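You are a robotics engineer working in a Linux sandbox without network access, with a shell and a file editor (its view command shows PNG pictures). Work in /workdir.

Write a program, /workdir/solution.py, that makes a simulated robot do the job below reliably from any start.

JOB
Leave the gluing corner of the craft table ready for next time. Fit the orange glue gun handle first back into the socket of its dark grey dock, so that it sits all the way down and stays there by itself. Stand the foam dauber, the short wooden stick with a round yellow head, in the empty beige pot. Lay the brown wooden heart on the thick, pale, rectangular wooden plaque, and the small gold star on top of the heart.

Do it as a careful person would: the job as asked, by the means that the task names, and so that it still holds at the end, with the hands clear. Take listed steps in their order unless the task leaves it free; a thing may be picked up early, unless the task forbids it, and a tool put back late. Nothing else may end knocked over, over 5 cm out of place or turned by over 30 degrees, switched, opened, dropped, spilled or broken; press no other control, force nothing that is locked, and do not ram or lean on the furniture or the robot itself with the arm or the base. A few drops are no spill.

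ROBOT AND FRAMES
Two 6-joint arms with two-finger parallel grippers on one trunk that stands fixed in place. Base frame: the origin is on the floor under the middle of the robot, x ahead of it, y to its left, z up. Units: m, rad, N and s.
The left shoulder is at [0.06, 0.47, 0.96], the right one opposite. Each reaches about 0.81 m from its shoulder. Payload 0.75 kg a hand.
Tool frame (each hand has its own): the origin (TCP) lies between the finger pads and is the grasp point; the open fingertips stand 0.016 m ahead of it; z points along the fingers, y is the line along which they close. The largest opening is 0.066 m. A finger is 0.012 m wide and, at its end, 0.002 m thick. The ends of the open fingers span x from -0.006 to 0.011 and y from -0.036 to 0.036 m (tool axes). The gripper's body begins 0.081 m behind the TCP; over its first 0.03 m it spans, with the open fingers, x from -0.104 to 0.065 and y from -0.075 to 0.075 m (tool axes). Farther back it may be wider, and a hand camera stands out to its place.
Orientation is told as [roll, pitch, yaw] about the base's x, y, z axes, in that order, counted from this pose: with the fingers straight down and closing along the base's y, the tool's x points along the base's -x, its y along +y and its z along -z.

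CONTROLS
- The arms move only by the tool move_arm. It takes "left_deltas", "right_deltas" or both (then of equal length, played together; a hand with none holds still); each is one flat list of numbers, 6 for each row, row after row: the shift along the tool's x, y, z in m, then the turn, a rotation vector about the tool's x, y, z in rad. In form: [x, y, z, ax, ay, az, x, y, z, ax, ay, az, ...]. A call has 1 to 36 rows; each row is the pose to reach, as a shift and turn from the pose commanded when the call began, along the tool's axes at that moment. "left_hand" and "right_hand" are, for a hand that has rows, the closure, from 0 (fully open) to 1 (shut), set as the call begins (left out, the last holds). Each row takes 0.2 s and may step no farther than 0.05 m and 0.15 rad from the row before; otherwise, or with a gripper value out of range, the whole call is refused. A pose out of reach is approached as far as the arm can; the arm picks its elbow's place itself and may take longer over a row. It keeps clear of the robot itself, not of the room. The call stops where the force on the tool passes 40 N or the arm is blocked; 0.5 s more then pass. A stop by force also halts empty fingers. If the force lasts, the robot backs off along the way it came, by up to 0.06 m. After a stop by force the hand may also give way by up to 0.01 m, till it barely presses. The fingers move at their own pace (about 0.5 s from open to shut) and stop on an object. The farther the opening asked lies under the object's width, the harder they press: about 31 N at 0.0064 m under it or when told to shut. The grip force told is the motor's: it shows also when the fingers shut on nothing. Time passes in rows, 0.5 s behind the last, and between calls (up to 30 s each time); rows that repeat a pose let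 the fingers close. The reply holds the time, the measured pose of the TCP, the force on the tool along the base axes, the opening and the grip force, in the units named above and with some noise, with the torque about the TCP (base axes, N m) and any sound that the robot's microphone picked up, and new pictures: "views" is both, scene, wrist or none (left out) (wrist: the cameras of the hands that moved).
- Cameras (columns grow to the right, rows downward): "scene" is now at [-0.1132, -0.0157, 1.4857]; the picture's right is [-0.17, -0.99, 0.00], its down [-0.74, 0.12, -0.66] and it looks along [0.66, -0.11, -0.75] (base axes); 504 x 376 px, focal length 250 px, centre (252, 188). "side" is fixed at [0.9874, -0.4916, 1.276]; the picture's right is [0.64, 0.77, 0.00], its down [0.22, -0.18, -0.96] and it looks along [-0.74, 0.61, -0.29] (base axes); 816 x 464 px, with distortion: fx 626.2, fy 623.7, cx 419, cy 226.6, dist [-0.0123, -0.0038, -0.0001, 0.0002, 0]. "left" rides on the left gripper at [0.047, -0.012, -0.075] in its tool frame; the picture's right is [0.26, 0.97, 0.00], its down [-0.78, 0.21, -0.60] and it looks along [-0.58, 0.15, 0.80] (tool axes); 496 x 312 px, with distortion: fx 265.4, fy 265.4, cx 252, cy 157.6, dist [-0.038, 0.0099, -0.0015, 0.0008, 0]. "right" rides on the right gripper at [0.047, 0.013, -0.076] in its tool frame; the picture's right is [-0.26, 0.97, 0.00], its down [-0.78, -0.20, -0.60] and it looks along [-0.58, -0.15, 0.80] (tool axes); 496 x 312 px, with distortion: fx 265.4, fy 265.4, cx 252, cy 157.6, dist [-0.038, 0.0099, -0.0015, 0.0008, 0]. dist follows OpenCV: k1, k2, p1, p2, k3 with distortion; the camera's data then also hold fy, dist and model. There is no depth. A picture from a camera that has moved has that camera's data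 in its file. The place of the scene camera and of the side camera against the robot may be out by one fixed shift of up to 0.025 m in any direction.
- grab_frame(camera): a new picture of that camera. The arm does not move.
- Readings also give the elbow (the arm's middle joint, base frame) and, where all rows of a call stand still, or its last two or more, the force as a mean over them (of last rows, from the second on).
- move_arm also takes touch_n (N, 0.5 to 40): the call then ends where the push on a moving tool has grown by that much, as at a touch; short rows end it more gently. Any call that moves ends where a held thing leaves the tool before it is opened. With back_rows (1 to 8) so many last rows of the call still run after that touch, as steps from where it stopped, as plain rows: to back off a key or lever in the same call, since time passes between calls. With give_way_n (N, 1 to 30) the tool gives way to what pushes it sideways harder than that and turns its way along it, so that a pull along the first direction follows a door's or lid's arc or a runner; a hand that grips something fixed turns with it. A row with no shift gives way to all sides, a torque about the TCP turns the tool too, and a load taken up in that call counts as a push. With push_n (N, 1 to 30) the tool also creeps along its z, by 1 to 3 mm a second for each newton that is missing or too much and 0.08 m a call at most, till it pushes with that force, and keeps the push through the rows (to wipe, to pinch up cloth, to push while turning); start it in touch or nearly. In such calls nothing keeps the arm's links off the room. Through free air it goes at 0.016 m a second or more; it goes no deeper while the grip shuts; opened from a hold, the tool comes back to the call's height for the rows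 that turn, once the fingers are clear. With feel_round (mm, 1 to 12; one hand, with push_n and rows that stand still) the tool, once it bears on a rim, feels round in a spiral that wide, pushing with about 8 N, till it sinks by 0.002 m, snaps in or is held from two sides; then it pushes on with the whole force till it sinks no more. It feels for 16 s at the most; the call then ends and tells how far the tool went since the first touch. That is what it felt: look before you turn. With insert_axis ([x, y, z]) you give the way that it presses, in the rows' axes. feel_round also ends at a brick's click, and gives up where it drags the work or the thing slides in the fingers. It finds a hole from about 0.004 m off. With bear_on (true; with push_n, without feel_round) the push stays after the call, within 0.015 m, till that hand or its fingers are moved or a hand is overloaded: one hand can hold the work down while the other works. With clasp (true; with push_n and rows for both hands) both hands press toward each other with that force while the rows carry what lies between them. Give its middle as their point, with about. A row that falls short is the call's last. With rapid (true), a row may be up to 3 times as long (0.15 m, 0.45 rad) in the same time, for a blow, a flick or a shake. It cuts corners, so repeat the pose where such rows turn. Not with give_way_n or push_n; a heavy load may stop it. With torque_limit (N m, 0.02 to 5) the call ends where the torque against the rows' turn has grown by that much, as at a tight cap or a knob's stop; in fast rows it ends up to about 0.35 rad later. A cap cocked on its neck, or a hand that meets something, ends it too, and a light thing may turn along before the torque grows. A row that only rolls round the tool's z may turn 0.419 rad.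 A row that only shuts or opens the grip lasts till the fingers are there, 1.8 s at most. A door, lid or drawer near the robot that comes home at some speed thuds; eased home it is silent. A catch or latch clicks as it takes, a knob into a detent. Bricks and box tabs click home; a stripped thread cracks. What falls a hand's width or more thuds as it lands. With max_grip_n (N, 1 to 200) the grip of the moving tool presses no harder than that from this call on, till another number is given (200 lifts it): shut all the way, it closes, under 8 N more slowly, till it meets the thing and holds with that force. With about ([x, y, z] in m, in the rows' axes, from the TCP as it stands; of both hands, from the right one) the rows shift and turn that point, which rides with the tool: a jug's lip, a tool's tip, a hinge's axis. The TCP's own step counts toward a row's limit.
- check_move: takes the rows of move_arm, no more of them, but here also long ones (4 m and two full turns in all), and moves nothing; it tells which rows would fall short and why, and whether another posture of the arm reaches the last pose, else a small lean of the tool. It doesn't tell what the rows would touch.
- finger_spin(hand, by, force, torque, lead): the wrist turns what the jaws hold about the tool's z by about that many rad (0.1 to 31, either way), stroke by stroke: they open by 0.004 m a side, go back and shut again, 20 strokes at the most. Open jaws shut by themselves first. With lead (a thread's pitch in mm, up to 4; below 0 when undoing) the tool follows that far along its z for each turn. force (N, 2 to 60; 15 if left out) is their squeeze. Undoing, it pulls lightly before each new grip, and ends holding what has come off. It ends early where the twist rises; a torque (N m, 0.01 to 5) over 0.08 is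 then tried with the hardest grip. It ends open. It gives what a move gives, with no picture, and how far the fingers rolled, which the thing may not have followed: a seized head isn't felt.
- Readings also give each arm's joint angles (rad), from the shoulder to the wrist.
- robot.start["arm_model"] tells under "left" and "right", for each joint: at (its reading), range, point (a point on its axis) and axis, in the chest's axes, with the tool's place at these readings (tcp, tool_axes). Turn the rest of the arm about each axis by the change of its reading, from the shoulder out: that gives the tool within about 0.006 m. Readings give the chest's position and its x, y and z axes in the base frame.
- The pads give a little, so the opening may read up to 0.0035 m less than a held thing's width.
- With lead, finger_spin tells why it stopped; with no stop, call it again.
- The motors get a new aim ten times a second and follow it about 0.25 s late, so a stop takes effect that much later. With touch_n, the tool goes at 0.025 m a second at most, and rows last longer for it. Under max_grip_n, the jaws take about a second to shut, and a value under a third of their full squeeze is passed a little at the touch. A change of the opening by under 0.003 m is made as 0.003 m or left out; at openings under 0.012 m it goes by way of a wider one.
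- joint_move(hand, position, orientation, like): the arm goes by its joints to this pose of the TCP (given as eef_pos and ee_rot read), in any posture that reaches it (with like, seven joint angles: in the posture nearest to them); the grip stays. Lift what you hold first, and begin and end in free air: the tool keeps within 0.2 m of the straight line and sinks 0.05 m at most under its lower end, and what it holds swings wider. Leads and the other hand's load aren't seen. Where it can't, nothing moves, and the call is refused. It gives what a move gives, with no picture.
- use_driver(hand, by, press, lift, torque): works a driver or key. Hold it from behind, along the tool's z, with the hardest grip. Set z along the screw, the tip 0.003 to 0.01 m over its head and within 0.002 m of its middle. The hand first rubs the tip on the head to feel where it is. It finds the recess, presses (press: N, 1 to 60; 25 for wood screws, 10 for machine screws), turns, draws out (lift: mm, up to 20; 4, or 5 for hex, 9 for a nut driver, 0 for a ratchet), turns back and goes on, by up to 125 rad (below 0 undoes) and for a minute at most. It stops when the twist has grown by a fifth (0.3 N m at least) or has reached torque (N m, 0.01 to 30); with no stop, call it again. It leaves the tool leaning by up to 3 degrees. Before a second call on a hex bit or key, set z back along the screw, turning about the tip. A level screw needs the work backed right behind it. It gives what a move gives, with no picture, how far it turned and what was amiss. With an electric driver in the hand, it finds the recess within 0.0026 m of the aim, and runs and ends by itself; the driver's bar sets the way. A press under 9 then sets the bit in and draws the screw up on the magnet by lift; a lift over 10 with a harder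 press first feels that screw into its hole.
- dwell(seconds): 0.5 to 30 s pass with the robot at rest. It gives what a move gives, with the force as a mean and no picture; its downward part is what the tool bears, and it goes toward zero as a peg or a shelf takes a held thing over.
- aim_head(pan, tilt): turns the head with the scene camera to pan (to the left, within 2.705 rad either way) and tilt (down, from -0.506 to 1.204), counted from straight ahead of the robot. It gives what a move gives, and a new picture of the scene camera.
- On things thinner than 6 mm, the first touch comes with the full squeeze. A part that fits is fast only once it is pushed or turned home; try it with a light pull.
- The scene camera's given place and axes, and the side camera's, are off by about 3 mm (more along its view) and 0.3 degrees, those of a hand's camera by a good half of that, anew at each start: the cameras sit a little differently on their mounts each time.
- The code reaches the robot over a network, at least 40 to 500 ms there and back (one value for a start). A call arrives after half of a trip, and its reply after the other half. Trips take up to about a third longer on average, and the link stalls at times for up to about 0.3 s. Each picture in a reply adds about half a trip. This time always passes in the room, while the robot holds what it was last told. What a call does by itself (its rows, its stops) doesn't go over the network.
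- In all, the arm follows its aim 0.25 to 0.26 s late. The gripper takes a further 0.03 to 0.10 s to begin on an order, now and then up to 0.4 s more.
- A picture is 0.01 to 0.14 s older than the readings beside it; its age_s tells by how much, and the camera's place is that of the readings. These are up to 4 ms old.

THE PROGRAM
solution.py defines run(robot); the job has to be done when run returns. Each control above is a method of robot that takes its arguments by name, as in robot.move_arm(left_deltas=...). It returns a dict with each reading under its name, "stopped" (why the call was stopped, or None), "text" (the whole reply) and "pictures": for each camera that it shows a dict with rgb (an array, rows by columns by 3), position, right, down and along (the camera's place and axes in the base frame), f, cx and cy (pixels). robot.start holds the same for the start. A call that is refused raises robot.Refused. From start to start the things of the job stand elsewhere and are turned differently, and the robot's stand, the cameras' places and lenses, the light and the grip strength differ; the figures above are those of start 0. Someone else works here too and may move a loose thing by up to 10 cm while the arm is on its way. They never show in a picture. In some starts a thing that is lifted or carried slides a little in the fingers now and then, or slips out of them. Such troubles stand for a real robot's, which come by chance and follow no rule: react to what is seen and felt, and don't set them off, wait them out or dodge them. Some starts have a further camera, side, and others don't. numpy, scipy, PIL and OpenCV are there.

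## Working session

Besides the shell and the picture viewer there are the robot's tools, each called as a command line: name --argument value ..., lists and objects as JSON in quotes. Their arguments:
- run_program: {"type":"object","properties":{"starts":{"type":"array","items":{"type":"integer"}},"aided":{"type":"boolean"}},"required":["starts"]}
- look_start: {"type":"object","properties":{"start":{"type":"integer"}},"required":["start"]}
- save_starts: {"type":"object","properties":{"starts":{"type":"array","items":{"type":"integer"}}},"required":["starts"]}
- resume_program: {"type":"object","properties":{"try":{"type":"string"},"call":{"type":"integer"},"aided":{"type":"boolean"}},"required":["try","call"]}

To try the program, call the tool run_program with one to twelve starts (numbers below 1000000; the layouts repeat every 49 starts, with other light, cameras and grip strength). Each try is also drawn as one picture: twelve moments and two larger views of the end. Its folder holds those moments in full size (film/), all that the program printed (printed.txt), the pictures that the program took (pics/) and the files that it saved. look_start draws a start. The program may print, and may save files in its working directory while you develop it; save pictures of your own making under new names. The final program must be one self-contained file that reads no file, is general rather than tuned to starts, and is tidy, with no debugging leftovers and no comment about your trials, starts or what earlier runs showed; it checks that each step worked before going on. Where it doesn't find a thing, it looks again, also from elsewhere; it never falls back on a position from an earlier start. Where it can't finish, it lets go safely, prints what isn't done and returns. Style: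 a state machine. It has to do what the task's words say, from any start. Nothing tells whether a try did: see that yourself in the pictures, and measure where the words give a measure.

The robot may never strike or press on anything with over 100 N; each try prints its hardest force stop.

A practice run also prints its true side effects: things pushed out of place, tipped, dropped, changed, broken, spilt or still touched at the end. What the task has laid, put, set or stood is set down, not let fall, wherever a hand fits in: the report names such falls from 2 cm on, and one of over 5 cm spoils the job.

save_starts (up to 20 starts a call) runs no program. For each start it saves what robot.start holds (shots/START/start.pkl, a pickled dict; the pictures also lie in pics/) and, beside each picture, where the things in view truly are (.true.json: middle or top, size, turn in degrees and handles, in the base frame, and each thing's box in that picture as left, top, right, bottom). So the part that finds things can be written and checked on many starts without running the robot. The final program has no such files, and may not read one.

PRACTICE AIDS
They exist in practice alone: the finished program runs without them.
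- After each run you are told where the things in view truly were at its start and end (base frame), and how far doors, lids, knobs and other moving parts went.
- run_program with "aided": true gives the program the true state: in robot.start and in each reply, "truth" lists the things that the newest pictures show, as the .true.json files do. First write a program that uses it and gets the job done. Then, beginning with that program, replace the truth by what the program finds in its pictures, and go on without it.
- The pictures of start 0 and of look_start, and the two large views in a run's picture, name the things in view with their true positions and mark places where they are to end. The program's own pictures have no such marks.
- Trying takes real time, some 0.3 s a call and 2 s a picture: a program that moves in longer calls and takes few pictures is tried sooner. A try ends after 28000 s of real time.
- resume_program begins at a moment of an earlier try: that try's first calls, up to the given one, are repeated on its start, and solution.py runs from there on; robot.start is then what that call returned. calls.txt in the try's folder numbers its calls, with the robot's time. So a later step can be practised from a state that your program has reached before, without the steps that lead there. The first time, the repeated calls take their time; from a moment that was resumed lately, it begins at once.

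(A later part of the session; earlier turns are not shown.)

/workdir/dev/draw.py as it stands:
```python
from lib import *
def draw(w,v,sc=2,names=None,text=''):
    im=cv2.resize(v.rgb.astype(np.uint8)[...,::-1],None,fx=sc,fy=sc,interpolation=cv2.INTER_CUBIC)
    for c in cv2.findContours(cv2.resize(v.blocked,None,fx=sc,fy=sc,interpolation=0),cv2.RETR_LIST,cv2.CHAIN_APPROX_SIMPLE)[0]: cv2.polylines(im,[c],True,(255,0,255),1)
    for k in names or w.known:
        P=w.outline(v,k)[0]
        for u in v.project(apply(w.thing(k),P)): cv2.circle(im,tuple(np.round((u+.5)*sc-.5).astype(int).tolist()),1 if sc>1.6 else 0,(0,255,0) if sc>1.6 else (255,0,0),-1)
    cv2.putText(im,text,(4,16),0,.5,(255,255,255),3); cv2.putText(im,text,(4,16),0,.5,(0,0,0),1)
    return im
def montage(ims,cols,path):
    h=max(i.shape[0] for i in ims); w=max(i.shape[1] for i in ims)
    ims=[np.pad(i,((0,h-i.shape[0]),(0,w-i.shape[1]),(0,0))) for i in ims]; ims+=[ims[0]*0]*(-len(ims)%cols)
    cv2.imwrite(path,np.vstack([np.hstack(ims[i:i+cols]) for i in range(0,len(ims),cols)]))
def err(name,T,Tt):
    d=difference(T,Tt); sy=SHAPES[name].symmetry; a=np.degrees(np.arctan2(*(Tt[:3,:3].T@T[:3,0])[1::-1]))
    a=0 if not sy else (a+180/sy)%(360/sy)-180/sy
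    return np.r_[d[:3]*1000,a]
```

View /workdir/runs/033_start41/film.png

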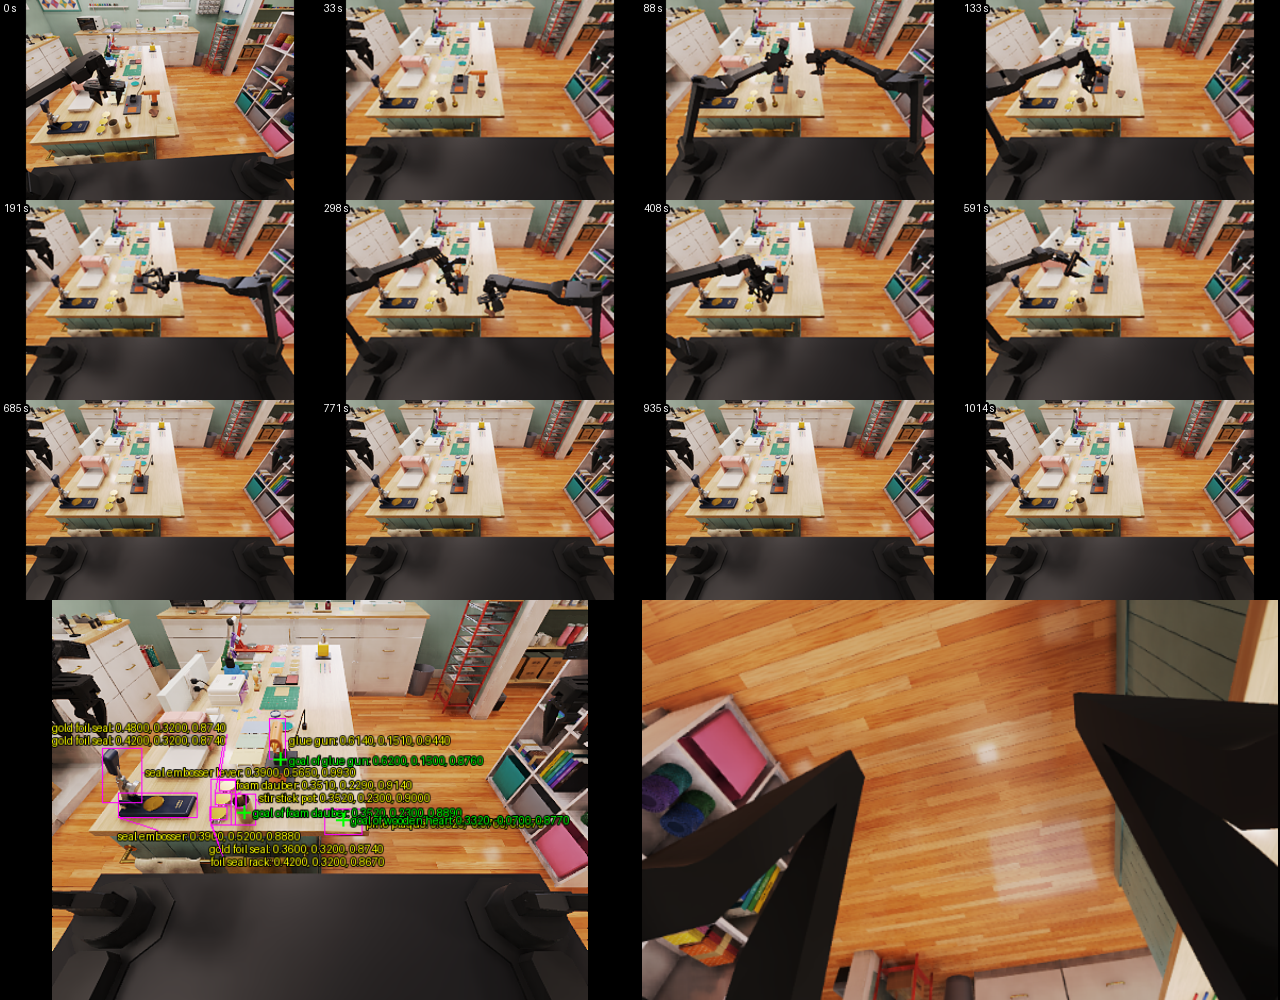

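View /workdir/runs/033_start42/film.png

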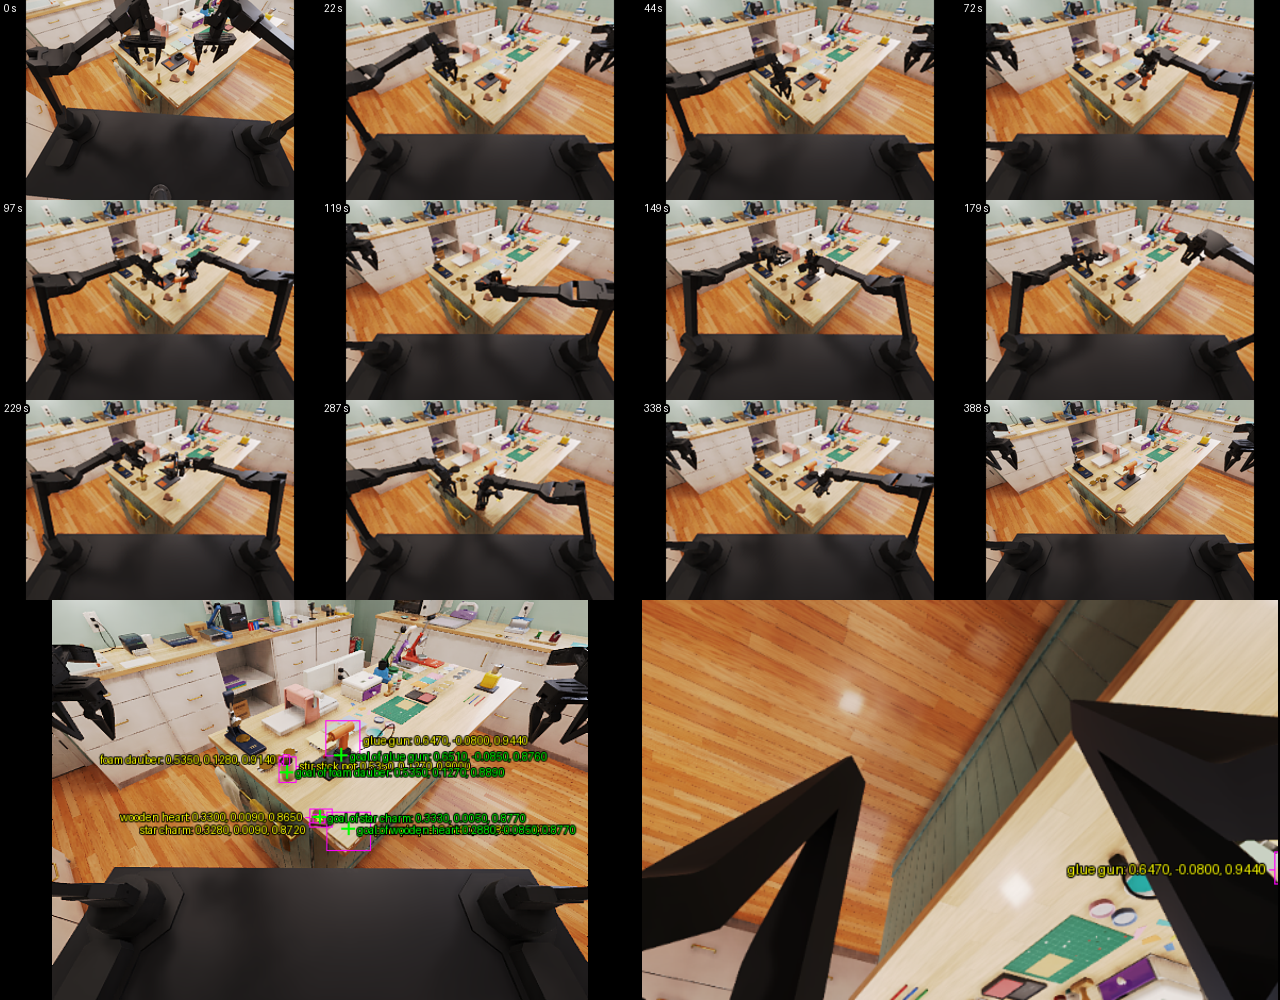

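```bash
cd /workdir; ls runs/033_start41 runs/033_start42; ls runs/033_start41/pics | wc -l; cat dev/wrap.py; cat dev/rep.py; cat dev/lg.sh dev/lw.sh
```

```text
runs/033_start41:
calls.txt
film
film.png
pics
printed.txt
solution.py

runs/033_start42:
calls.txt
film
film.png
pics
printed.txt
solution.py
326

# ======================= development wrapper (not part of the final program) =======================
import faulthandler, pickle, time, sys, builtins, traceback
faulthandler.dump_traceback_later(3400, exit=True)
np.set_printoptions(precision=1, suppress=True, linewidth=220)
_LOG = open('log.txt', 'w', buffering=1); _EV = []; _N = [0]; _T0 = time.time(); _JOB = []
def _log(*a): builtins.print(*a, file=_LOG)
def print(*a): _log('PRINT', *a); builtins.print(*a)
_call = Driver.call
def _c(self, control, **k):
    _N[0] += 1
    if _N[0] > 1500 or time.time() - _T0 > 3000: raise SystemExit('too many calls')
    r = _call(self, control, **k); _EV.append(('call', _N[0], control, k, {a: b for a, b in r.items() if a != 'pictures'}))
    if r.get('pictures'): _EV.append(('pic', _N[0], r['pictures']))
    if r.get('stopped'): _log('  STOPPED', r['stopped'])
    return r
Driver.call = _c
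_follow = Driver.follow
def _f(self, side, path, pace, **o):
    q0 = self.world.q[side].copy()
    try: _follow(self, side, path, pace, **o)
    finally:
        r = [e for e in _EV if e[0] == 'call'][-1][4]; q = self.world.q[side]; d = difference(tool_pose(side, q), tool_pose(side, path[-1]))
        _EV.append(('follow', _N[0], side, q0, np.array(path), q.copy(), self.aim[side].copy(), self.lag[side].heading.copy()))
        _log('  %3d t%.0f %s to' % (_N[0], r['time'], side[0]), self.world.tool(side)[:3, 3] * 1000, 'err', d[:3] * 1000, '%.1fdeg' % (norm(d[3:]) / DEG), 'F', np.round(r[side + '_contact_force']).astype(int), 'w %.1f' % (r[side + '_grip_width'] * 1000))
Driver.follow = _f
_sf = Driver.set_fingers
def _s(self, side, opening, force=200):
    try: _sf(self, side, opening, force)
    finally:
        r = [e for e in _EV if e[0] == 'call'][-1][4]; _log('  %3d fingers %s -> %.1f force %s' % (_N[0], side, r[side + '_grip_width'] * 1000, r[side + '_finger_force']), *(truth({'gun': 'glue gun', 'dauber': 'foam', 'heart': 'heart', 'star': 'star'}[_JOB[0].step.thing]) if _JOB[0].step else []))
Driver.set_fingers = _s
_see = World.see
def _w(self, view, wanted, fallen=()):
    def snap(): return {a: copy.deepcopy(b) for a, b in vars(self).items() if a != 'overview'}
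    before = snap(); old = {n: self.thing(n) for n in self.known}; t = time.time(); seen = _see(self, view, wanted, fallen)
    _EV.append(('see', _N[0], view.camera, set(wanted), set(fallen), before, snap(), set(seen))); o = ''
    for n in SHAPES:
        if n not in self.known: continue
        e = self.evidence(view, n)
        if e.share > .1 or n in wanted:
            d = difference(self.thing(n), old[n]) if n in old else None
            o += ' |%s%s %d %d %d%s' % (n[:3].upper() if n in wanted else n[:3], '' if n in seen else '?', *(np.array(e) * 99), ' new %s' % (self.thing(n)[:3, 3] * 1000) if d is None else ' d%.1f,%.1f' % (norm(d[:3]) * 1000, norm(d[3:]) / DEG))
    _log('  %3d SEE %s %.1fs%s' % (_N[0], view.camera, time.time() - t, o))
    return seen
World.see = _w
def _rel(w, name):
    T = {t['name']: t for e in [e for e in _EV if e[0] == 'call'][-40:] for t in e[4].get('truth', [])}
    now = {t['name']: t for t in [e for e in _EV if e[0] == 'call'][-1][4].get('truth', [])}
    if name != 'gun' or 'glue gun' not in now or 'glue dock' not in T: return []
    g, E = now['glue gun'], w.thing('gun'); true = np.array(g['centre']) - np.r_[T['glue dock']['top'][:2], .86]
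    return ['ERR', (apply(E, (.0065, 0, .0685)) - w.thing('dock')[:3, 3] - true) * 1000, 'yaw %.0f' % ((math.atan2(E[1, 0], E[0, 0]) / DEG + 270 - g['yaw']) % 360 - 180), 'tilt', E[:2, 2] / DEG, g.get('tilt')]
_ch = World.check_hold
def _h(self, views, name):
    t = time.time(); a, T = self.borne_out(views, name), self.thing(name); r = _ch(self, views, name); d = difference(self.thing(name), T)
    _log('  %3d HOLD %.2f -> %.2f d%.1f,%.1f %.1fs' % (_N[0], a, self.borne_out(views, name), norm(d[:3]) * 1000, norm(d[3:]) / DEG, time.time() - t), *_rel(self, name))
    _EV.append(('hold', _N[0], {a: copy.deepcopy(b) for a, b in vars(self).items() if a != 'overview'})); return r
World.check_hold = _h
def _snap(job):
    return pickle.dumps(({a: b for a, b in vars(job.world).items() if a != 'overview'}, (job.driver.aim, {s: vars(l) for s, l in job.driver.lag.items()}),
            {a: (tuple(b) if a in ('leg', 'next_leg', 'shove') and b else STEPS.index(b) if a == 'step' and b else b) for a, b in vars(job).items() if a not in ('world', 'driver', 'views')}))
def _events(name):
    import glob
    return pickle.load(open(glob.glob('/workdir/runs/%s*/ev.pkl' % name)[0], 'rb'))
def _restore(robot, name, n):
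    ev = _events(name); job = Job(type('R', (), {'start': ev[0][2]})); job.driver.robot = robot; state = None
    st = [e for e in ev if e[0] == 'state' and e[1] == n]
    if st:
        w, d, j = pickle.loads(st[0][3]); state = State[st[0][2]]; vars(job.world).update(w); job.driver.aim = d[0]; [vars(job.driver.lag[s]).update(d[1][s]) for s in SIDES]; vars(job).update(j)
        job.leg = job.leg and Leg(*job.leg); job.next_leg = job.next_leg and Leg(*job.next_leg); job.shove = job.shove and Push(*job.shove); job.step = None if job.step is None else STEPS[job.step]
    else:
        vars(job.world).update([e for e in ev if e[0] == 'see' and e[1] <= n][-1][6]); job.world.read(robot.start)
        for e in ev:
            if e[0] == 'follow' and e[1] <= n: job.driver.aim[e[2]], job.driver.lag[e[2]].heading = e[6], e[7]; job.driver.lag[e[2]].learn(e[5] - e[6], e[4][-1] - e[3], e[5] - e[3])
    v = [View('scene', e[2]['scene']) for e in ev if e[0] == 'pic' and 'scene' in e[2] and e[1] <= n]
    if v: job.world.overview = v[0]; job.world.prepare(v[0])
    _EV.append(ev[0]); _EV.extend(e for e in ev if e[0] == 'pic' and 'scene' in e[2] and e[1] <= n); _N[0] = n
    return job, state
def truth(word):
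    r = [e for e in _EV if e[0] == 'call'][-1][4]
    return [(t['centre'], t['yaw'], t.get('tilt')) for t in r.get('truth', []) if word in t['name'] and 'centre' in t and 'yaw' in t and 'dock' not in t['name']][:1]
for _st in State:
    def _mk(fn, nm):
        def g(self):
            _log('%s (%.0fs) %s' % (nm, time.time() - _T0, self.step.thing if self.step else ''))
            _EV.append(('state', _N[0], nm, _snap(self)))
            try: r = fn(self)
            except (LookupError, ValueError): _log(traceback.format_exc()); builtins.print('BUG', traceback.format_exc()[-300:]); raise
            if nm == 'PLAN' and r is State.REACH:
                T = self.world.thing(self.step.thing) @ self.leg.grasp
                _log('  leg', self.step.thing, self.leg.side, 'DRAG' * self.leg.dragged, 'relay to %s z-axis %s' % (self.leg.stop[:3, 3] * 1000, self.leg.stop[:3, 2]) if self.leg.relay else '', 'tilt %.0f' % (math.acos(-T[2, 2]) / DEG), 'at', self.leg.grasp[:3, 3] * 1000, 'roll %.0f' % (math.asin(T[2, 1]) / DEG), 'q', joint_angles(self.leg.side, T).round(2).tolist())
            if r is State.HAND_OVER: _log('  hand over at', self.world.thing('gun')[:3, 2:].T * 1000, 'grasp', self.next_leg.grasp[:3, 1:].T * 1000, 'relay', self.next_leg.relay)
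            if nm == 'PLAN' and r is State.PUSH: _log('  push', self.shove.side, (self.world.thing(self.step.thing) @ self.shove.start)[:3, 2:].T * 1000, self.shove.stroke * 1000)
            return r
        g.__name__ = nm
        return g
    setattr(Job, _st.name.lower(), _mk(getattr(Job, _st.name.lower()), _st.name))
def run(robot):
    state = None
    if RESUME: job, state = _restore(robot, *RESUME)
    else: job = Job(robot); _EV.append(('start', 0, robot.start))
    _JOB.append(job)
    try:
        if ONLY: ONLY(job)
        else: job.run(*[state] * bool(state))
    except BaseException:
        _log(traceback.format_exc()); raise
    finally:
        for n in job.world.base:
            T = job.world.thing(n); _log('END', n, T[:3, 3] * 1000, 'yaw %.0f tilt %.1f' % (math.atan2(T[1, 0], T[0, 0]) / DEG, math.acos(min(T[2, 2], 1)) / DEG))
        pickle.dump(_EV, open('ev.pkl', 'wb')); builtins.print('calls', _N[0], 'real %.0fs' % (time.time() - _T0))
ONLY = RESUME = None
# replay helpers
from draw import *
import copy
def events(run):
    d=glob.glob('/workdir/runs/%s*'%run); assert len(d)==1,d
    import builtins
    class U(pickle.Unpickler):
        def find_class(s,m,n):
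            try: return super().find_class(m,n)
            except Exception: return getattr(sol,n)
    return U(open(d[0]+'/ev.pkl','rb')).load()
def world(snap):
    w=World.__new__(World); vars(w).update(copy.deepcopy(snap)); w.overview=None; vars(w).setdefault("table_look",{}); return w
def sees(ev):
    pics={e[1]:e[2] for e in ev if e[0]=='pic'}; calls={e[1]:e[4] for e in ev if e[0]=='call'}
    return {e[1]:dict(cam=e[2],wanted=e[3],fallen=e[4],before=e[5],after=e[6],seen=e[7],pic=pics[e[1]][e[2]],reply=calls[e[1]]) for e in ev if e[0]=='see'}
if __name__=='__main__':
    S=sees(events(sys.argv[1])); ims=[]; mode=os.environ.get('M','after'); sc=float(os.environ.get('S',1.25))
    for n in map(int,sys.argv[2:]):
        s=S[n]; v=View(s['cam'],s['pic'])
        if mode=='redo':
            w=world(s['before']); seen=w.see(v,s['wanted'],s['fallen']); print(n,seen,{k:np.round(w.evidence(v,k),2).tolist() for k in w.known if w.outline(v,k)[2]>.1})
        else: w=world(s[mode])
        w.prepare(v); ims.append(draw(w,v,sc,text='%d %s'%(n,s['cam'])))
    montage(ims,int(os.environ.get('C',2)),'/tmp/v.png')
#!/bin/bash
# lg.sh RUN from to [keep-regex]
awk -v a=$2 -v b=$3 '{n=$1+0; if (n>0) cur=n; if (cur>=a && cur<=b) print}' /workdir/runs/$1*/log.txt | python -c "
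import sys,re
keep='${4:-^$}'
for l in sys.stdin:
    l=re.sub(r' \|([a-z]{3})(\??)[^|\n]*?(?= \||$)',lambda m:m.group(0) if re.search(keep,m.group(1)) else '',l.rstrip())
    print(re.sub(r' +',' ',l)[:200])"
#!/bin/bash
# lw.sh RUN : last gun leg
n=$(grep -n "leg gun" /workdir/runs/$1*/log.txt | tail -1 | cut -d: -f1)
tail -n +$n /workdir/runs/$1*/log.txt | awk 'NR==1{print} /^GRIP/{f=1} /^RELEASE/{exit} f' | grep -v " SEE " | sed 's/  */ /g' | cut -c1-170
```

```bash
cd /workdir; head -c 1200 runs/033_start41/calls.txt; echo; ls runs/033_start41/pics | tr '\n' ' ' | sed 's/[0-9]*_[a-z]*\.json //g' | cut -c1-1800; echo; cat runs/033_start41/pics/$(ls runs/033_start41/pics | grep json | sed -n 10p)
```

```text
1 3.2 s move_arm
2 5.8 s move_arm
3 7.0 s aim_head
4 7.8 s move_arm
5 19.1 s move_arm
6 19.9 s move_arm
7 24.3 s move_arm
8 28.0 s move_arm
9 28.8 s move_arm
10 33.3 s move_arm
11 38.4 s move_arm
12 39.1 s move_arm
13 45.9 s move_arm
14 46.6 s move_arm
15 49.3 s move_arm
16 50.1 s move_arm
17 52.1 s move_arm
18 52.9 s move_arm
19 55.2 s move_arm
20 57.0 s move_arm
21 58.9 s move_arm
22 61.9 s move_arm
23 66.2 s move_arm
24 70.1 s move_arm
25 73.7 s move_arm
26 76.8 s move_arm
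27 77.6 s move_arm
28 78.5 s move_arm
29 82.1 s move_arm
30 83.9 s move_arm
31 86.9 s move_arm
32 87.6 s move_arm
33 88.5 s move_arm
34 91.2 s move_arm
35 92.8 s move_arm
36 93.5 s move_arm
37 94.4 s move_arm
38 97.3 s move_arm
39 99.7 s move_arm
40 101.2 s move_arm
41 103.2 s move_arm
42 106.6 s move_arm
43 108.5 s move_arm
44 110.3 s move_arm
45 113.1 s move_arm
46 115.1 s move_arm
47 115.8 s move_arm
48 116.7 s move_arm
49 124.8 s move_arm
50 129.4 s move_arm
51 130.2 s move_arm
52 133.1 s move_arm
53 133.9 s move_arm
54 136.2 s move_arm
55 138.6 s move_arm
56 139.3 s move_arm
57 142.4 s move_arm
58 144.2 s move_arm
59 146.2 s move_arm
60 148.9 s move_arm
61 151.6 s move_arm
62 154.9 s move_arm
63 158.1 s m
000_left.png 000_right.png 000_scene.png 000_side.png 004_scene.png 005_scene.png 008_left.png 012_right.png 017_left.png 020_left.png 022_left.png 025_left.png 037_right.png 038_left.png 043_right.png 045_left.png 049_right.png 050_left.png 063_right.png 064_left.png 068_left.png 071_left.png 074_left.png 084_right.png 085_left.png 089_right.png 090_left.png 092_right.png 094_left.png 103_right.png 104_left.png 109_right.png 112_right.png 114_right.png 116_right.png 122_right.png 126_left.png 127_right.png 130_left.png 131_right.png 134_left.png 135_right.png 143_left.png 144_right.png 148_right.png 150_right.png 152_right.png 158_right.png 161_left.png 162_right.png 164_left.png 165_right.png 168_left.png 169_right.png 175_left.png 176_right.png 180_right.png 182_right.png 184_right.png 187_right.png 194_right.png 197_right.png 200_scene.png 202_right.png 204_right.png 207_left.png 211_right.png 214_left.png 217_left.png 219_left.png 222_right.png 227_left.png 229_left.png 231_left.png 235_scene.png 237_left.png 239_left.png 244_right.png 246_right.png 249_left.png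 253_right.png 256_left.png 258_left.png 260_left.png 264_right.png 267_left.png 269_left.png 271_left.png 273_scene.png 275_left.png 277_left.png 279_left.png 281_left.png 283_left.png 285_left.png 287_left.png 290_left.png 292_left.png 295_right.png 297_right.png 299_scene.png 301_left.png 303_left.png 305_left.png 307_left.png 309_left.png 311_left.png 313_left.png 316_left.png 318_left.png 321_right.png 323_right.png 325_right.png 327_right.png 329_scene.png 331_right.png 333_right.png 336_left.png 339_right.png 342_left.png 345_left.png 347_left.png 350_right.png 354_left.png 356_left.png 359_left.png 362_scene.png 364_right.png 366_right.png 369_left.png 372_right.png 375_left.png 377_left.png 380_left

{"position": [0.4987, 0.1869, 1.115], "right": [0.962, 0.2159, 0.1673], "down": [-0.176, 0.0215, 0.9842], "along": [0.2089, -0.9762, 0.0587], "f": 265.4, "cx": 252.0, "cy": 157.6, "fy": 265.4, "dist": [-0.038, 0.0099, -0.0015, 0.0008, 0], "model": "radial", "age_s": 0.039}
```

```bash
cd /workdir; cat src/p4_world.py
```

```text
# ---------------------------------------------------------------------------------- the filter

BLOCKS = [(side, part) for side in SIDES for part in ('joints', 'flex', 'mount')] + ['scene', *SHAPES]
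SLOT = {block: np.arange(6 * k, 6 * k + 6) for k, block in enumerate(BLOCKS)}
STATES = 6 * len(BLOCKS)
IDENTITY = np.eye(4)


def spread(shifts, degrees):
    """The covariance of a pose from its standard deviations."""
    return np.diag(np.r_[np.broadcast_to(shifts, 3), np.broadcast_to(degrees, 3) * DEG] ** 2)


FLEX = spread(0.0008, 0.2)
NEWLY_FOUND = spread((0.015, 0.015, 0.0004), (0.3, 0.3, 12))
TUMBLED = spread((0.015, 0.015, 0.008), 12)
SET_DOWN = spread((0.003, 0.003, 0.0015), (1.2, 1.2, 4))
IN_FINGERS = spread((0.002, 0.0008, 0.002), (2.5, 5, 2.5))

# The three edges of a finger that its own camera sees against the room.
FINGER_EDGES = np.array([((0.0058, 0.0001, 0.0159), (0.0008, 0.0001, 0.0159)),
                         ((-0.0039, 0.0007, 0.0098), (-0.0176, 0.0045, -0.0289)),
                         ((0.0092, 0.0052, 0.0096), (0.0162, 0.0198, -0.0246))])


class Evidence(namedtuple('Evidence', 'share edges colour')):
    """The share of a thing's outline in view, and the shares of that and of its colours that a picture bears out."""

    @property
    def score(self):
        return self.edges * (0.55 + 0.45 * self.colour)

    def is_plain(self, name):
        """Whether it is beyond doubt; the grain of the wood can mimic the star's short edges."""
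        return self.share > 0.5 and self.edges > (0.55 if name == 'star' else 0.45)


# Under the first score a thing is gone; over the second it is seen; over the third it is accepted at a new place.
SCORES = {'dock': (0.25, 0.40, 0.52), 'gun': (0.22, 0.38, 0.52), 'heart': (0.25, 0.42, 0.56), 'pot': (0.25, 0.42, 0.52),
          'dauber': (0.25, 0.42, 0.52), 'plaque': (0.20, 0.35, 0.48), 'star': (0.20, 0.36, 0.50)}


def read_pose(reply, side):
    T = shift(reply[f'{side}_eef_pos'])
    T[:3, :3] = Rotation.from_euler('xyz', reply[f'{side}_ee_rot']).as_matrix()
    return T @ FINGERS_DOWN


class World:
    """The true poses of hands, cameras and things, as far as readings and pictures tell them.

    An arm's state is an offset for each joint, a small flex of the tool that fades as the arm moves,
    and the error of its camera's mount. A thing's state nudges a base pose, on the table or in a hand.
    """

    def __init__(self, start):
        self.x, self.P = np.zeros(STATES), np.zeros((STATES, STATES))
        self.base, self.holder, self.known, self.confirmed = {}, {}, set(), set()
        self.q, self.opening, self.table_look, self.overview = {}, {}, {}, None
        self.reset('scene', spread(0.013, 0.4))
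        for side in SIDES:
            self.reset((side, 'joints'), np.diag(np.radians([1.2, 0.8, 0.8, 3.2, 1.0, 3.0]) ** 2))
            self.reset((side, 'flex'), FLEX)
            self.reset((side, 'mount'), spread(0.0018, 0.25))
        self.read(start)
        self.mount = {side: inv(read_pose(start, side)) @ View(side, start['pictures'][side]).given for side in SIDES}

    def fork(self):
        twin = copy.copy(self)
        for field in ('x', 'P', 'base', 'holder', 'known'):
            setattr(twin, field, getattr(self, field).copy())
        return twin

    def reset(self, block, covariance):
        slot = SLOT[block]
        self.x[slot] = self.P[slot] = self.P[:, slot] = 0
        self.loosen(block, covariance)

    def loosen(self, block, covariance):
        self.P[np.ix_(SLOT[block], SLOT[block])] += covariance

    def read(self, reply):
        """Takes in the arms' readings."""
        for side in SIDES:
            q = joint_angles(side, read_pose(reply, side))
            travel = norm(q - self.q.get(side, q))
            kept, flex = math.exp(-travel / 0.5), SLOT[side, 'flex']
            self.x[flex] *= kept
            self.P[flex] *= kept
            self.P[:, flex] *= kept
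            self.loosen((side, 'flex'), (1 - kept ** 2) * FLEX)
            self.loosen((side, 'joints'), travel * (0.05 * DEG) ** 2 * np.eye(6))
            self.q[side], self.opening[side] = q, reply[f'{side}_grip_width']

    # Poses, at the present state or at another one.

    def joints(self, side):
        return self.q[side] + self.x[SLOT[side, 'joints']]

    def tool(self, side, x=None):
        x = self.x if x is None else x
        return tool_pose(side, self.q[side] + x[SLOT[side, 'joints']]) @ nudge(IDENTITY, x[SLOT[side, 'flex']])

    def readings_for(self, side, tool):
        """The joint readings at which the tool truly has this pose."""
        unflexed = tool @ inv(nudge(IDENTITY, self.x[SLOT[side, 'flex']]))
        return joint_angles(side, unflexed) - self.x[SLOT[side, 'joints']]

    def camera(self, view, x):
        if view.camera == 'scene':
            return nudge(view.given, x[SLOT['scene']])
        side = view.camera
        return self.tool(side, x) @ nudge(inv(tool_pose(side, self.q[side])) @ view.given, x[SLOT[side, 'mount']])

    def in_hand(self, name):
        return nudge(self.base[name], self.x[SLOT[name]])

    def thing(self, name, x=None):
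        x = self.x if x is None else x
        T = nudge(self.base[name], x[SLOT[name]])
        return self.tool(self.holder[name], x) @ T if name in self.holder else T

    def things(self, without=()):
        """The poses of the things that aren't held, also of those that have gone missing from there."""
        return {name: self.thing(name) for name in self.base if name not in without and name not in self.holder}

    def is_mapped(self):
        """Whether the places of all the tall things are sure."""
        return all(self.is_sure(name) for name, shape in SHAPES.items() if shape.height > 0.05)

    def is_sure(self, name):
        return name in self.holder or name in self.known & self.confirmed

    def arm(self, side, with_load=False):
        load = [(SHAPES[name].solids, self.thing(name)) for name in self.holder if self.holder[name] == side]
        return arm_parts(side, self.joints(side), self.opening[side]) + (load if with_load else [])

    def jacobian(self, pose_at, blocks):
        J, here = np.zeros((6, STATES)), pose_at(self.x)
        for k in np.concatenate([SLOT[block] for block in blocks if block in SLOT]):
            x = self.x.copy()
            x[k] += 1e-4
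            J[:, k] = difference(pose_at(x), here) / 1e-4
        return J

    def thing_jacobian(self, name):
        side = self.holder.get(name)
        return self.jacobian(lambda x: self.thing(name, x), [name, (side, 'joints'), (side, 'flex')])

    def camera_jacobian(self, view):
        blocks = [view.camera] + [(view.camera, part) for part in ('joints', 'flex', 'mount')]
        return self.jacobian(lambda x: self.camera(view, x), blocks)

    # What happens to things.

    def put(self, name, pose, covariance):
        self.holder.pop(name, None)
        self.base[name] = pose
        self.known.add(name)
        self.reset(name, covariance)

    def hold(self, name, side, in_hand):
        self.put(name, in_hand, np.zeros((6, 6)))
        self.holder[name] = side
        self.may_slide(name, 1.0)

    def may_slide(self, name, scale):
        """Allows for a held thing having shifted or turned about the fingertips."""
        lever = np.eye(6)
        lever[:3, 3:] = np.cross(np.eye(3), self.in_hand(name)[:3, 3] - PAD).T
        self.loosen(name, scale ** 2 * lever @ IN_FINGERS @ lever.T)

    # Pictures.

    def prepare(self, view):
        """Sets a view's pose, masks the robot in it and samples the table's colour."""
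        view.pose = self.camera(view, self.x)
        view.blocked[:] = 0
        for side in SIDES:
            doubt = math.sqrt(self.P[(SLOT[side, 'joints'][3],) * 2]) * 0.3 + 0.006
            parts = self.arm(side)
            if side == view.camera:
                parts = [(FINGER_BODY, T) for T in finger_poses(self.tool(side), self.opening[side])]
                doubt = 0.0012 + 2 * math.sqrt(self.P[(SLOT[side, 'mount'][0],) * 2])
            for body, T in parts:
                for frame in body.frames:
                    view.block(apply(T, frame), min(doubt / view.pixel_size(T[:3, 3]), 30))
        table = self.table_points(0.012, 0.012)
        table = table[self.unhidden(view, table)]
        self.table_look[view.camera] = view.sample_table(table, self.table_look.get(view.camera))

    def table_points(self, step, margin):
        """Points on the free part of the table's corner, or all over the work area while the dock is unknown."""
        points = grid(*WORK_AREA, step) + TABLE * Z
        if 'dock' not in self.known:
            return points
        local = apply(inv(self.thing('dock')), points)
        return points[(CORNER.gaps(local) < -margin) & (FITTINGS.gaps(local) > margin)]

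    def unhidden(self, view, points, owner=None):
        """Which points of a thing, or of the table, show. A held thing is near the camera and gets a margin."""
        shown = view.shows(points)
        for name in self.known:
            T = inv(self.thing(name))
            margin = 0.003 if self.holder.get(name) == view.camera and name != owner else -0.0008
            if shown.any():
                shown[shown] = ~SHAPES[name].solids.hides(apply(T, view.eye), apply(T, points[shown]), margin)
        return shown

    def outline(self, view, name):
        """A thing's visible edge samples, in its own frame, and their share of all that could show from there."""
        T, shape = self.thing(name), SHAPES[name]
        eye = apply(inv(T), view.eye)
        points, directions = shape.contour(eye)
        shown, covered = self.unhidden(view, apply(T, points), name), shape.solids.hides(eye, points)
        if CONTAINER.get(name) in self.known:
            into = inv(self.thing(CONTAINER[name])) @ T
            if norm(into[:2, 3]) < 0.03 and into[2, 2] > 0.9:
                container, inside = SHAPES[CONTAINER[name]], apply(into, points)
                covered |= container.solids.hides(apply(into, eye), inside) | (inside[:, 2] < container.height)
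                shown &= ~covered
        return points[shown], directions[shown], shown.sum() / max((~covered).sum(), 1)

    def evidence(self, view, name):
        T, shape = self.thing(name), SHAPES[name]
        points, directions, share = self.outline(view, name)
        if len(points) < 8:
            return Evidence(0.0, 0.0, 0.0)
        points = apply(T, points)
        offsets, strengths = view.find_edges(view.project(points), view.across(points, directions @ T[:3, :3].T)[0], 2)
        tolerance = max(0.9, 0.0008 / view.pixel_size(points.mean(0)))
        edges = np.mean(view.sureness(strengths) * np.exp(-(offsets / tolerance) ** 4))
        spots = apply(T, shape.spot)
        shown = self.unhidden(view, spots + unit(view.eye - spots) * shape.spot_depth[:, None], name)
        shown &= np.bincount(shape.spot_colour, shown)[shape.spot_colour] > 1
        colour = view.colour_fit(spots[shown], shape.spot_colour[shown], np.zeros((1, 3)))[0] if shown.any() else 0.6
        return Evidence(share, edges, colour)

    def is_gone(self, view, name, share=0.6):
        """Whether a thing is plainly missing from a view that should show this share of it."""
        evidence = self.evidence(view, name)
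        return evidence.share > share and evidence.score < SCORES[name][0]

    def correct(self, prior, J, errors, weights, scale):
        """One robust step from the present state toward the measured errors; returns the information used."""
        step = np.zeros(STATES)
        for _ in range(4):
            weighted = J.T * (weights / (1 + ((errors - J @ step) / scale) ** 2) ** 2)
            information = weighted @ J
            step = np.linalg.solve(np.eye(STATES) + self.P @ information, self.P @ weighted @ errors + prior - self.x)
        self.x = self.x + step
        return information

    def settle_on(self, information):
        self.P = np.linalg.solve(np.eye(STATES) + self.P @ information, self.P)
        self.P = (self.P + self.P.T) / 2

    @staticmethod
    def edge_rows(view, points, directions, pose, pose_jacobian, camera_jacobian):
        """Pixels and normals of edge samples given in a moving frame, and how the state shifts them."""
        points = apply(pose, points)
        normals, rates = view.across(points, directions @ pose[:3, :3].T)
        J = (np.c_[rates, np.cross(points - pose[:3, 3], rates)] @ pose_jacobian
             - np.c_[rates, np.cross(points - view.eye, rates)] @ camera_jacobian)
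        return view.project(points), normals, J

    def fit(self, view, names, reaches, prior=None):
        """Updates the state from the edges of these things, seeking them within ever smaller reaches."""
        prior = self.x.copy() if prior is None else prior
        camera, moves = self.camera_jacobian(view), {name: self.thing_jacobian(name) for name in names}
        information = np.zeros((STATES, STATES))
        for count, reach in enumerate(reaches):
            view.pose = self.camera(view, self.x)
            if count % 3 == 0:
                outlines = {name: self.outline(view, name)[:2] for name in names}
            rows = [self.edge_rows(view, *outlines[name], self.thing(name), moves[name], camera) for name in names]
            if sum(len(row[0]) for row in rows) < 8:
                break
            pixels, normals, J = (np.concatenate(column) for column in zip(*rows))
            offsets, strengths = view.find_edges(pixels, normals, reach)
            information = self.correct(prior, J, offsets, 0.6 * view.sureness(strengths), 0.4 + 0.3 * reach)
        self.settle_on(information)
        view.pose = self.camera(view, self.x)

    def fit_fingers(self, view):
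        """Finds where a hand's camera sits from the edges of the open fingers."""
        side, prior = view.camera, self.x.copy()
        points = np.concatenate([np.linspace(a, b, count) for (a, b), count in zip(FINGER_EDGES, (4, 12, 12))])
        directions = np.repeat(unit(FINGER_EDGES[:, 1] - FINGER_EDGES[:, 0]), (4, 12, 12), 0)
        camera = self.camera_jacobian(view)
        moves = self.jacobian(lambda x: self.tool(side, x), [(side, 'joints'), (side, 'flex')])
        for reach in (14, 10, 7, 5, 3, 3):
            view.pose = self.camera(view, self.x)
            rows = [self.edge_rows(view, apply(T, points), directions @ T[:3, :3].T, self.tool(side), moves, camera)
                    for T in finger_poses(IDENTITY, self.opening[side])]
            pixels, normals, J = (np.concatenate(column) for column in zip(*rows))
            offsets = view.find_edges(pixels, normals, reach)[0]
            beside = [view.at(view.image, pixels + (offsets + d)[:, None] * normals).max(1) for d in (-4, 4)]
            clear = ((np.minimum(*beside) < 0.5) & (np.maximum(*beside) > 0.62)
                     & ((pixels > 8) & (pixels < view.size - 8)).all(1))
            information = self.correct(prior, J, offsets, 0.6 * clear, reach / 3)
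        self.settle_on(information)

    def align(self, view, names):
        """Where the camera's pose is much in doubt, brings the outlines of the things roughly onto the picture."""
        camera, prior = self.camera_jacobian(view), self.x.copy()
        outlines = [(name, *self.outline(view, name)[:2], self.thing_jacobian(name)) for name in names]
        outlines = [outline for outline in outlines if len(outline[1])]
        if not outlines:
            return

        def rows():
            """Two rows for each sample, one for either direction in the picture."""
            found = []
            for axis, (name, samples, _, moves) in itertools.product(view.pose[:3, :2].T, outlines):
                T = self.thing(name)
                found.append(self.edge_rows(view, samples, 0 * samples + axis @ T[:3, :3], T, moves, camera))
            return [np.concatenate(column) for column in zip(*found)]

        J = rows()[2]
        doubt = np.sqrt(np.median(((J @ self.P) * J).sum(1)))
        if doubt < 2.5:
            return
        points = np.vstack([apply(self.thing(name), samples) for name, samples, _, _ in outlines])
        directions = np.vstack([along @ self.thing(name)[:3, :3].T for name, _, along, _ in outlines])
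        fitting = view.overlay(points, directions, int(min(3.5 * doubt + 4, 75)), min(0.8 * doubt, 8) * DEG)
        for _ in range(3):
            pixels, normals, J = rows()
            self.correct(prior, J, ((np.vstack([fitting] * 2) - pixels) * normals).sum(1), 4.0 / len(J), 1e3)
            view.pose = self.camera(view, self.x)

    def track(self, view):
        """Refines the state from the known things in a view; returns those that it bears out."""
        names = sorted(name for name in self.known if self.outline(view, name)[2] > 0.15)
        start = self.fork()
        start.align(view, sorted(self.known - set(self.holder)))
        for _ in range(3):
            guess = start.fork()
            guess.fit(view, names, (6, 5, 4, 3, 2.5, 2, 2), self.x)
            seen = [name for name in names if guess.evidence(view, name).score > SCORES[name][1]]
            if seen == names or not seen:
                break
            names = seen
        if seen:
            self.x, self.P = guess.x, guess.P
        view.pose = self.camera(view, self.x)
        return set(seen)

    def borne_out(self, views, name):
        """The score of a held thing over several views, each counting by how much of the thing it shows.

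        A flat thing lies in the hand's shadow, so that its colour tells little and its edges count twice.
        """
        for view in views:
            view.pose = self.camera(view, self.x)
        found = [self.evidence(view, name) for view in views]
        scores = [evidence.edges ** 2 if SHAPES[name].is_flat else evidence.score for evidence in found]
        shares = [evidence.share for evidence in found]
        return np.dot(shares, scores) / max(sum(shares), 0.3)

    def fit_afresh(self, view, name, doubt):
        """Fits a thing whose outline may be off by this distance."""
        reach = np.clip(doubt / view.pixel_size(self.thing(name)[:3, 3]), 2, 10)
        self.fit(view, [name], np.linspace(reach, 2, round(doubt / 0.00067)))

    def guesses(self, view, name, poses, covariance, needed):
        """The states that result from fitting a thing at each of the poses, with their merits, if they score as needed.

        A thing that has been seen from close by is likelier to be where it was.
        """
        for pose in poses:
            guess = self.fork()
            guess.put(name, pose, covariance)
            guess.fit_afresh(view, name, 0.008 if covariance is TUMBLED else 0.004)
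            evidence = guess.evidence(view, name)
            view.pose = self.camera(view, self.x)
            score = evidence.score - 0.07 * (covariance is TUMBLED)
            stays = name in self.confirmed and is_near(guess.thing(name), self.thing(name), 0.012, 15 * DEG)
            shown = evidence.colour > 0.45 and evidence.share > 0.5 - 0.25 * stays
            if shown and score > needed and not guess.overlaps(name):
                yield score + 0.12 * stays, guess

    def adopt(self, guesses):
        """Goes over to the guess of most merit; returns whether there is one."""
        if guesses:
            vars(self).update(vars(max(guesses, key=lambda option: option[0])[1]))
        return bool(guesses)

    def overlaps(self, name):
        """Whether a thing would be in the table or off its edge, or in another thing that is not made to take it."""
        points = apply(self.thing(name), SHAPES[name].solids.points)
        if 'dock' in self.known and (apply(inv(self.thing('dock')), points.mean(0))[:2] > TABLE_EDGES).any():
            return True
        others = [other for other in self.known - set(self.holder) - {name}
                  if name != CONTAINER.get(other) and other != CONTAINER.get(name)]
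        return (points[:, 2].min() < TABLE - 0.008
                or any(SHAPES[other].solids.gap(apply(inv(self.thing(other)), points)) < -0.004 for other in others))

    def unexplained(self, view, name, bearer, height):
        """The view without the edges of table and other things, or anything that covers a flat one at this height."""
        view = view.fork()
        for rim in TABLE_RIMS if 'dock' in self.known else ():
            view.block(apply(self.thing('dock'), rim), 3)
        for other in self.known - {name}:
            T, shape = self.thing(other), SHAPES[other]
            higher = apply(T, shape.solids.corners)[:, 2].max() > height + 0.002
            if SHAPES[name].is_flat and higher and other != bearer and SUPPORT.get(other) != name:
                for frame in shape.solids.frames:
                    view.block(apply(T, frame), 1.5)
            elif not other == bearer == CONTAINER.get(name):
                points, directions, _ = self.outline(view, other)
                for point, direction in zip(points, directions):
                    view.block(apply(T, point + np.outer((-0.004, 0, 0.004), direction)), 1.5)
        return view

    def search(self, view, name, near=None, fallen=False):
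        """Seeks a thing on the table, all over its corner or near a point, and on the things that can bear it."""
        shape, places = SHAPES[name], grid(*WORK_AREA, 0.004) + TABLE * Z
        if name != 'dock':
            places = self.table_points(0.003 if name == 'star' else 0.004, 0.008)
        if near is not None:
            places = places[norm(places[:, :2] - near[:2], axis=1) < 0.15]
        places = places[view.shows(places + shape.height / 2 * Z)] - TABLE * Z
        surfaces = [(None, TABLE, places, NEWLY_FOUND)]
        for other, height in BEARERS.get(name, ()):
            if other in self.known and other not in self.holder:
                T = self.thing(other)
                below = apply(inv(T), places + (T[2, 3] + height - 0.002) * Z)
                gaps = SHAPES[other].solids.gaps(below)
                surfaces.append((other, T[2, 3] + height, places[gaps < 0], NEWLY_FOUND))
                if fallen and shape.is_flat:
                    leaning = places[(gaps > -0.004) & (gaps < shape.extent)]
                    surfaces.append((other, T[2, 3] + 0.6 * height, leaning, TUMBLED))
        if fallen and not shape.is_flat:
            surfaces.append((None, TABLE + 0.008, places, TUMBLED))
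        guesses, needed = [], SCORES[name][2]
        if name in self.known:
            needed = max(needed, self.evidence(view, name).score + 0.12)
            guesses += self.guesses(view, name, [self.thing(name)], NEWLY_FOUND, needed)
        for bearer, height, places, covariance in surfaces:
            if len(places):
                rest_of_view = self.unexplained(view, name, bearer, height)
                for rest in shape.rests + shape.props * (bearer is None) if fallen else [IDENTITY]:
                    poses = rest_of_view.candidates(name, resting_poses(name, height, rest), places, 4 if bearer else 7)
                    guesses += self.guesses(rest_of_view, name, poses, covariance, needed)
        found = self.adopt(guesses)
        view.pose = self.camera(view, self.x)
        return found

    def search_in_hand(self, views, name):
        """Seeks a held thing that has slid along the fingers or turned between them, in views taken together."""
        side, before = self.holder[name], self.thing(name)
        pivot, own_axis = self.tool(side) @ shift(PAD), self.in_hand(name)[:3, 2 if SHAPES[name].is_flat else 0]
        poses = [pivot @ turn(pitch * DEG * Y) @ turn(roll * DEG * own_axis) @ inv(pivot) @ before
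                 for pitch in range(-42, 43, 3) for roll in range(-21, 22, 3)]
        slides = grid((-0.021, -0.021), (0.021, 0.021), 0.003) @ pivot[:3, [0, 2, 1]].T
        needed, guesses = max(self.borne_out(views, name) + 0.08, SCORES[name][1]), []
        best_view = views[0] if self.outline(views[0], name)[2] > 0.3 and not SHAPES[name].is_flat else views[-1]
        for pose in [before, *best_view.candidates(name, poses, slides, 10)]:
            guess = self.fork()
            guess.hold(name, side, inv(self.tool(side)) @ pose)
            guess.may_slide(name, 1.5)
            for view in views:
                guess.fit_afresh(view, name, 0.007)
            step = difference(guess.thing(name), before)
            merit = guess.borne_out(views, name) - 0.8 * norm(step[:3]) - 0.05 * norm(step[3:])
            guesses += [(merit, guess)] * bool(merit > needed)
        return self.adopt(guesses)

    def check_hold(self, views, name):
        """Whether the views, the hand's own last, bear out how a thing is held, if need be after a search."""
        enough = 0.72 if SHAPES[name].is_flat else 0.59
        for _ in range(2):
            if self.borne_out(views, name) > enough or not self.search_in_hand(views, name):
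                break
        return self.borne_out(views, name) > SCORES[name][2]

    def see(self, view, wanted, fallen=()):
        """Takes in a picture; returns the things seen. Wanted things, and those that are gone, are sought in it."""
        side = view.camera
        if side in SIDES and self.opening[side] > 0.05 and side not in self.holder.values():
            if self.P[(SLOT[side, 'mount'][0],) * 2] > 0.0003 ** 2:
                self.fit_fingers(view)
        for name in self.known - set(self.holder):
            self.loosen(name, spread((0.0002, 0.0002, 0), (0, 0, 0.1)))
        self.prepare(view)
        seen = self.track(view)
        for name in [name for name in SHAPES if name not in self.holder]:
            doubtful, near = name in wanted, None
            if name in self.known:
                evidence = self.evidence(view, name)
                doubtful = evidence.share > 0.25 if name in wanted else self.is_gone(view, name)
                if name in seen:
                    doubtful = doubtful and (name in fallen or name not in self.confirmed) and evidence.score < 0.7
                near = self.thing(name)[:3, 3] if name in self.confirmed | seen else None
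            if doubtful and self.search(view, name, near, name in fallen):
                seen.add(name)
        if side == 'scene' and not self.holder:
            self.overview = view
        return seen

    def bare_spots(self, name):
        """Where a thing may be put for a while: where it is, and where the overview shows nothing unknown."""
        view, around = self.overview, np.vstack([0.02 * circle(Z, 6), 0.04 * circle(Z, 12)])
        places = self.table_points(0.025, 0.04)
        bare = view.mean_of(view.colour_maps(), list(COLOURS).index('pale'), around, places)
        return [np.r_[self.thing(name)[:2, 3], TABLE], *places[bare > 0.6]]
```

```bash
cd /workdir; cat > dev/mont.py <<'E'
import sys,cv2,numpy as np,glob
d=glob.glob('/workdir/runs/%s*'%sys.argv[1])[0]; ims=[]
for n in sys.argv[2:]:
    f=glob.glob(d+'/pics/%03d_*.png'%int(n))[0]; im=cv2.resize(cv2.imread(f),(496,312)); cv2.putText(im,f.split('/')[-1][:-4],(4,16),0,.55,(0,255,0),2); ims.append(im)
while len(ims)%3: ims.append(0*ims[0])
cv2.imwrite('/tmp/m.png',np.vstack([np.hstack(ims[i:i+3]) for i in range(0,len(ims),3)]))
E
python dev/mont.py 033_start41 8 12 109 114 122 126 127 134 135 143 144 148 150 158 161; ls runs/033_start42/pics | grep png | tr '\n' ' '
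```

```text
000_left.png 000_right.png 000_scene.png 000_side.png 004_scene.png 005_scene.png 008_left.png 012_right.png 016_left.png 021_right.png 024_right.png 026_right.png 036_left.png 037_right.png 039_left.png 041_right.png 043_left.png 044_right.png 053_left.png 054_right.png 058_right.png 061_right.png 063_right.png 074_left.png 075_right.png 080_left.png 081_right.png 083_left.png 085_right.png 093_left.png 094_right.png 101_left.png 103_left.png 105_left.png 114_right.png 115_left.png 117_right.png 118_left.png 120_right.png 121_left.png 131_right.png 132_left.png 136_right.png 138_right.png 140_right.png 142_right.png 148_right.png 151_left.png 152_right.png 155_left.png 156_right.png 158_left.png 159_right.png 167_left.png 168_right.png 173_right.png 175_right.png 177_right.png 183_right.png 186_left.png 187_right.png 189_left.png 190_right.png 193_left.png 194_right.png 200_left.png 201_right.png 205_left.png 207_scene.png 
```

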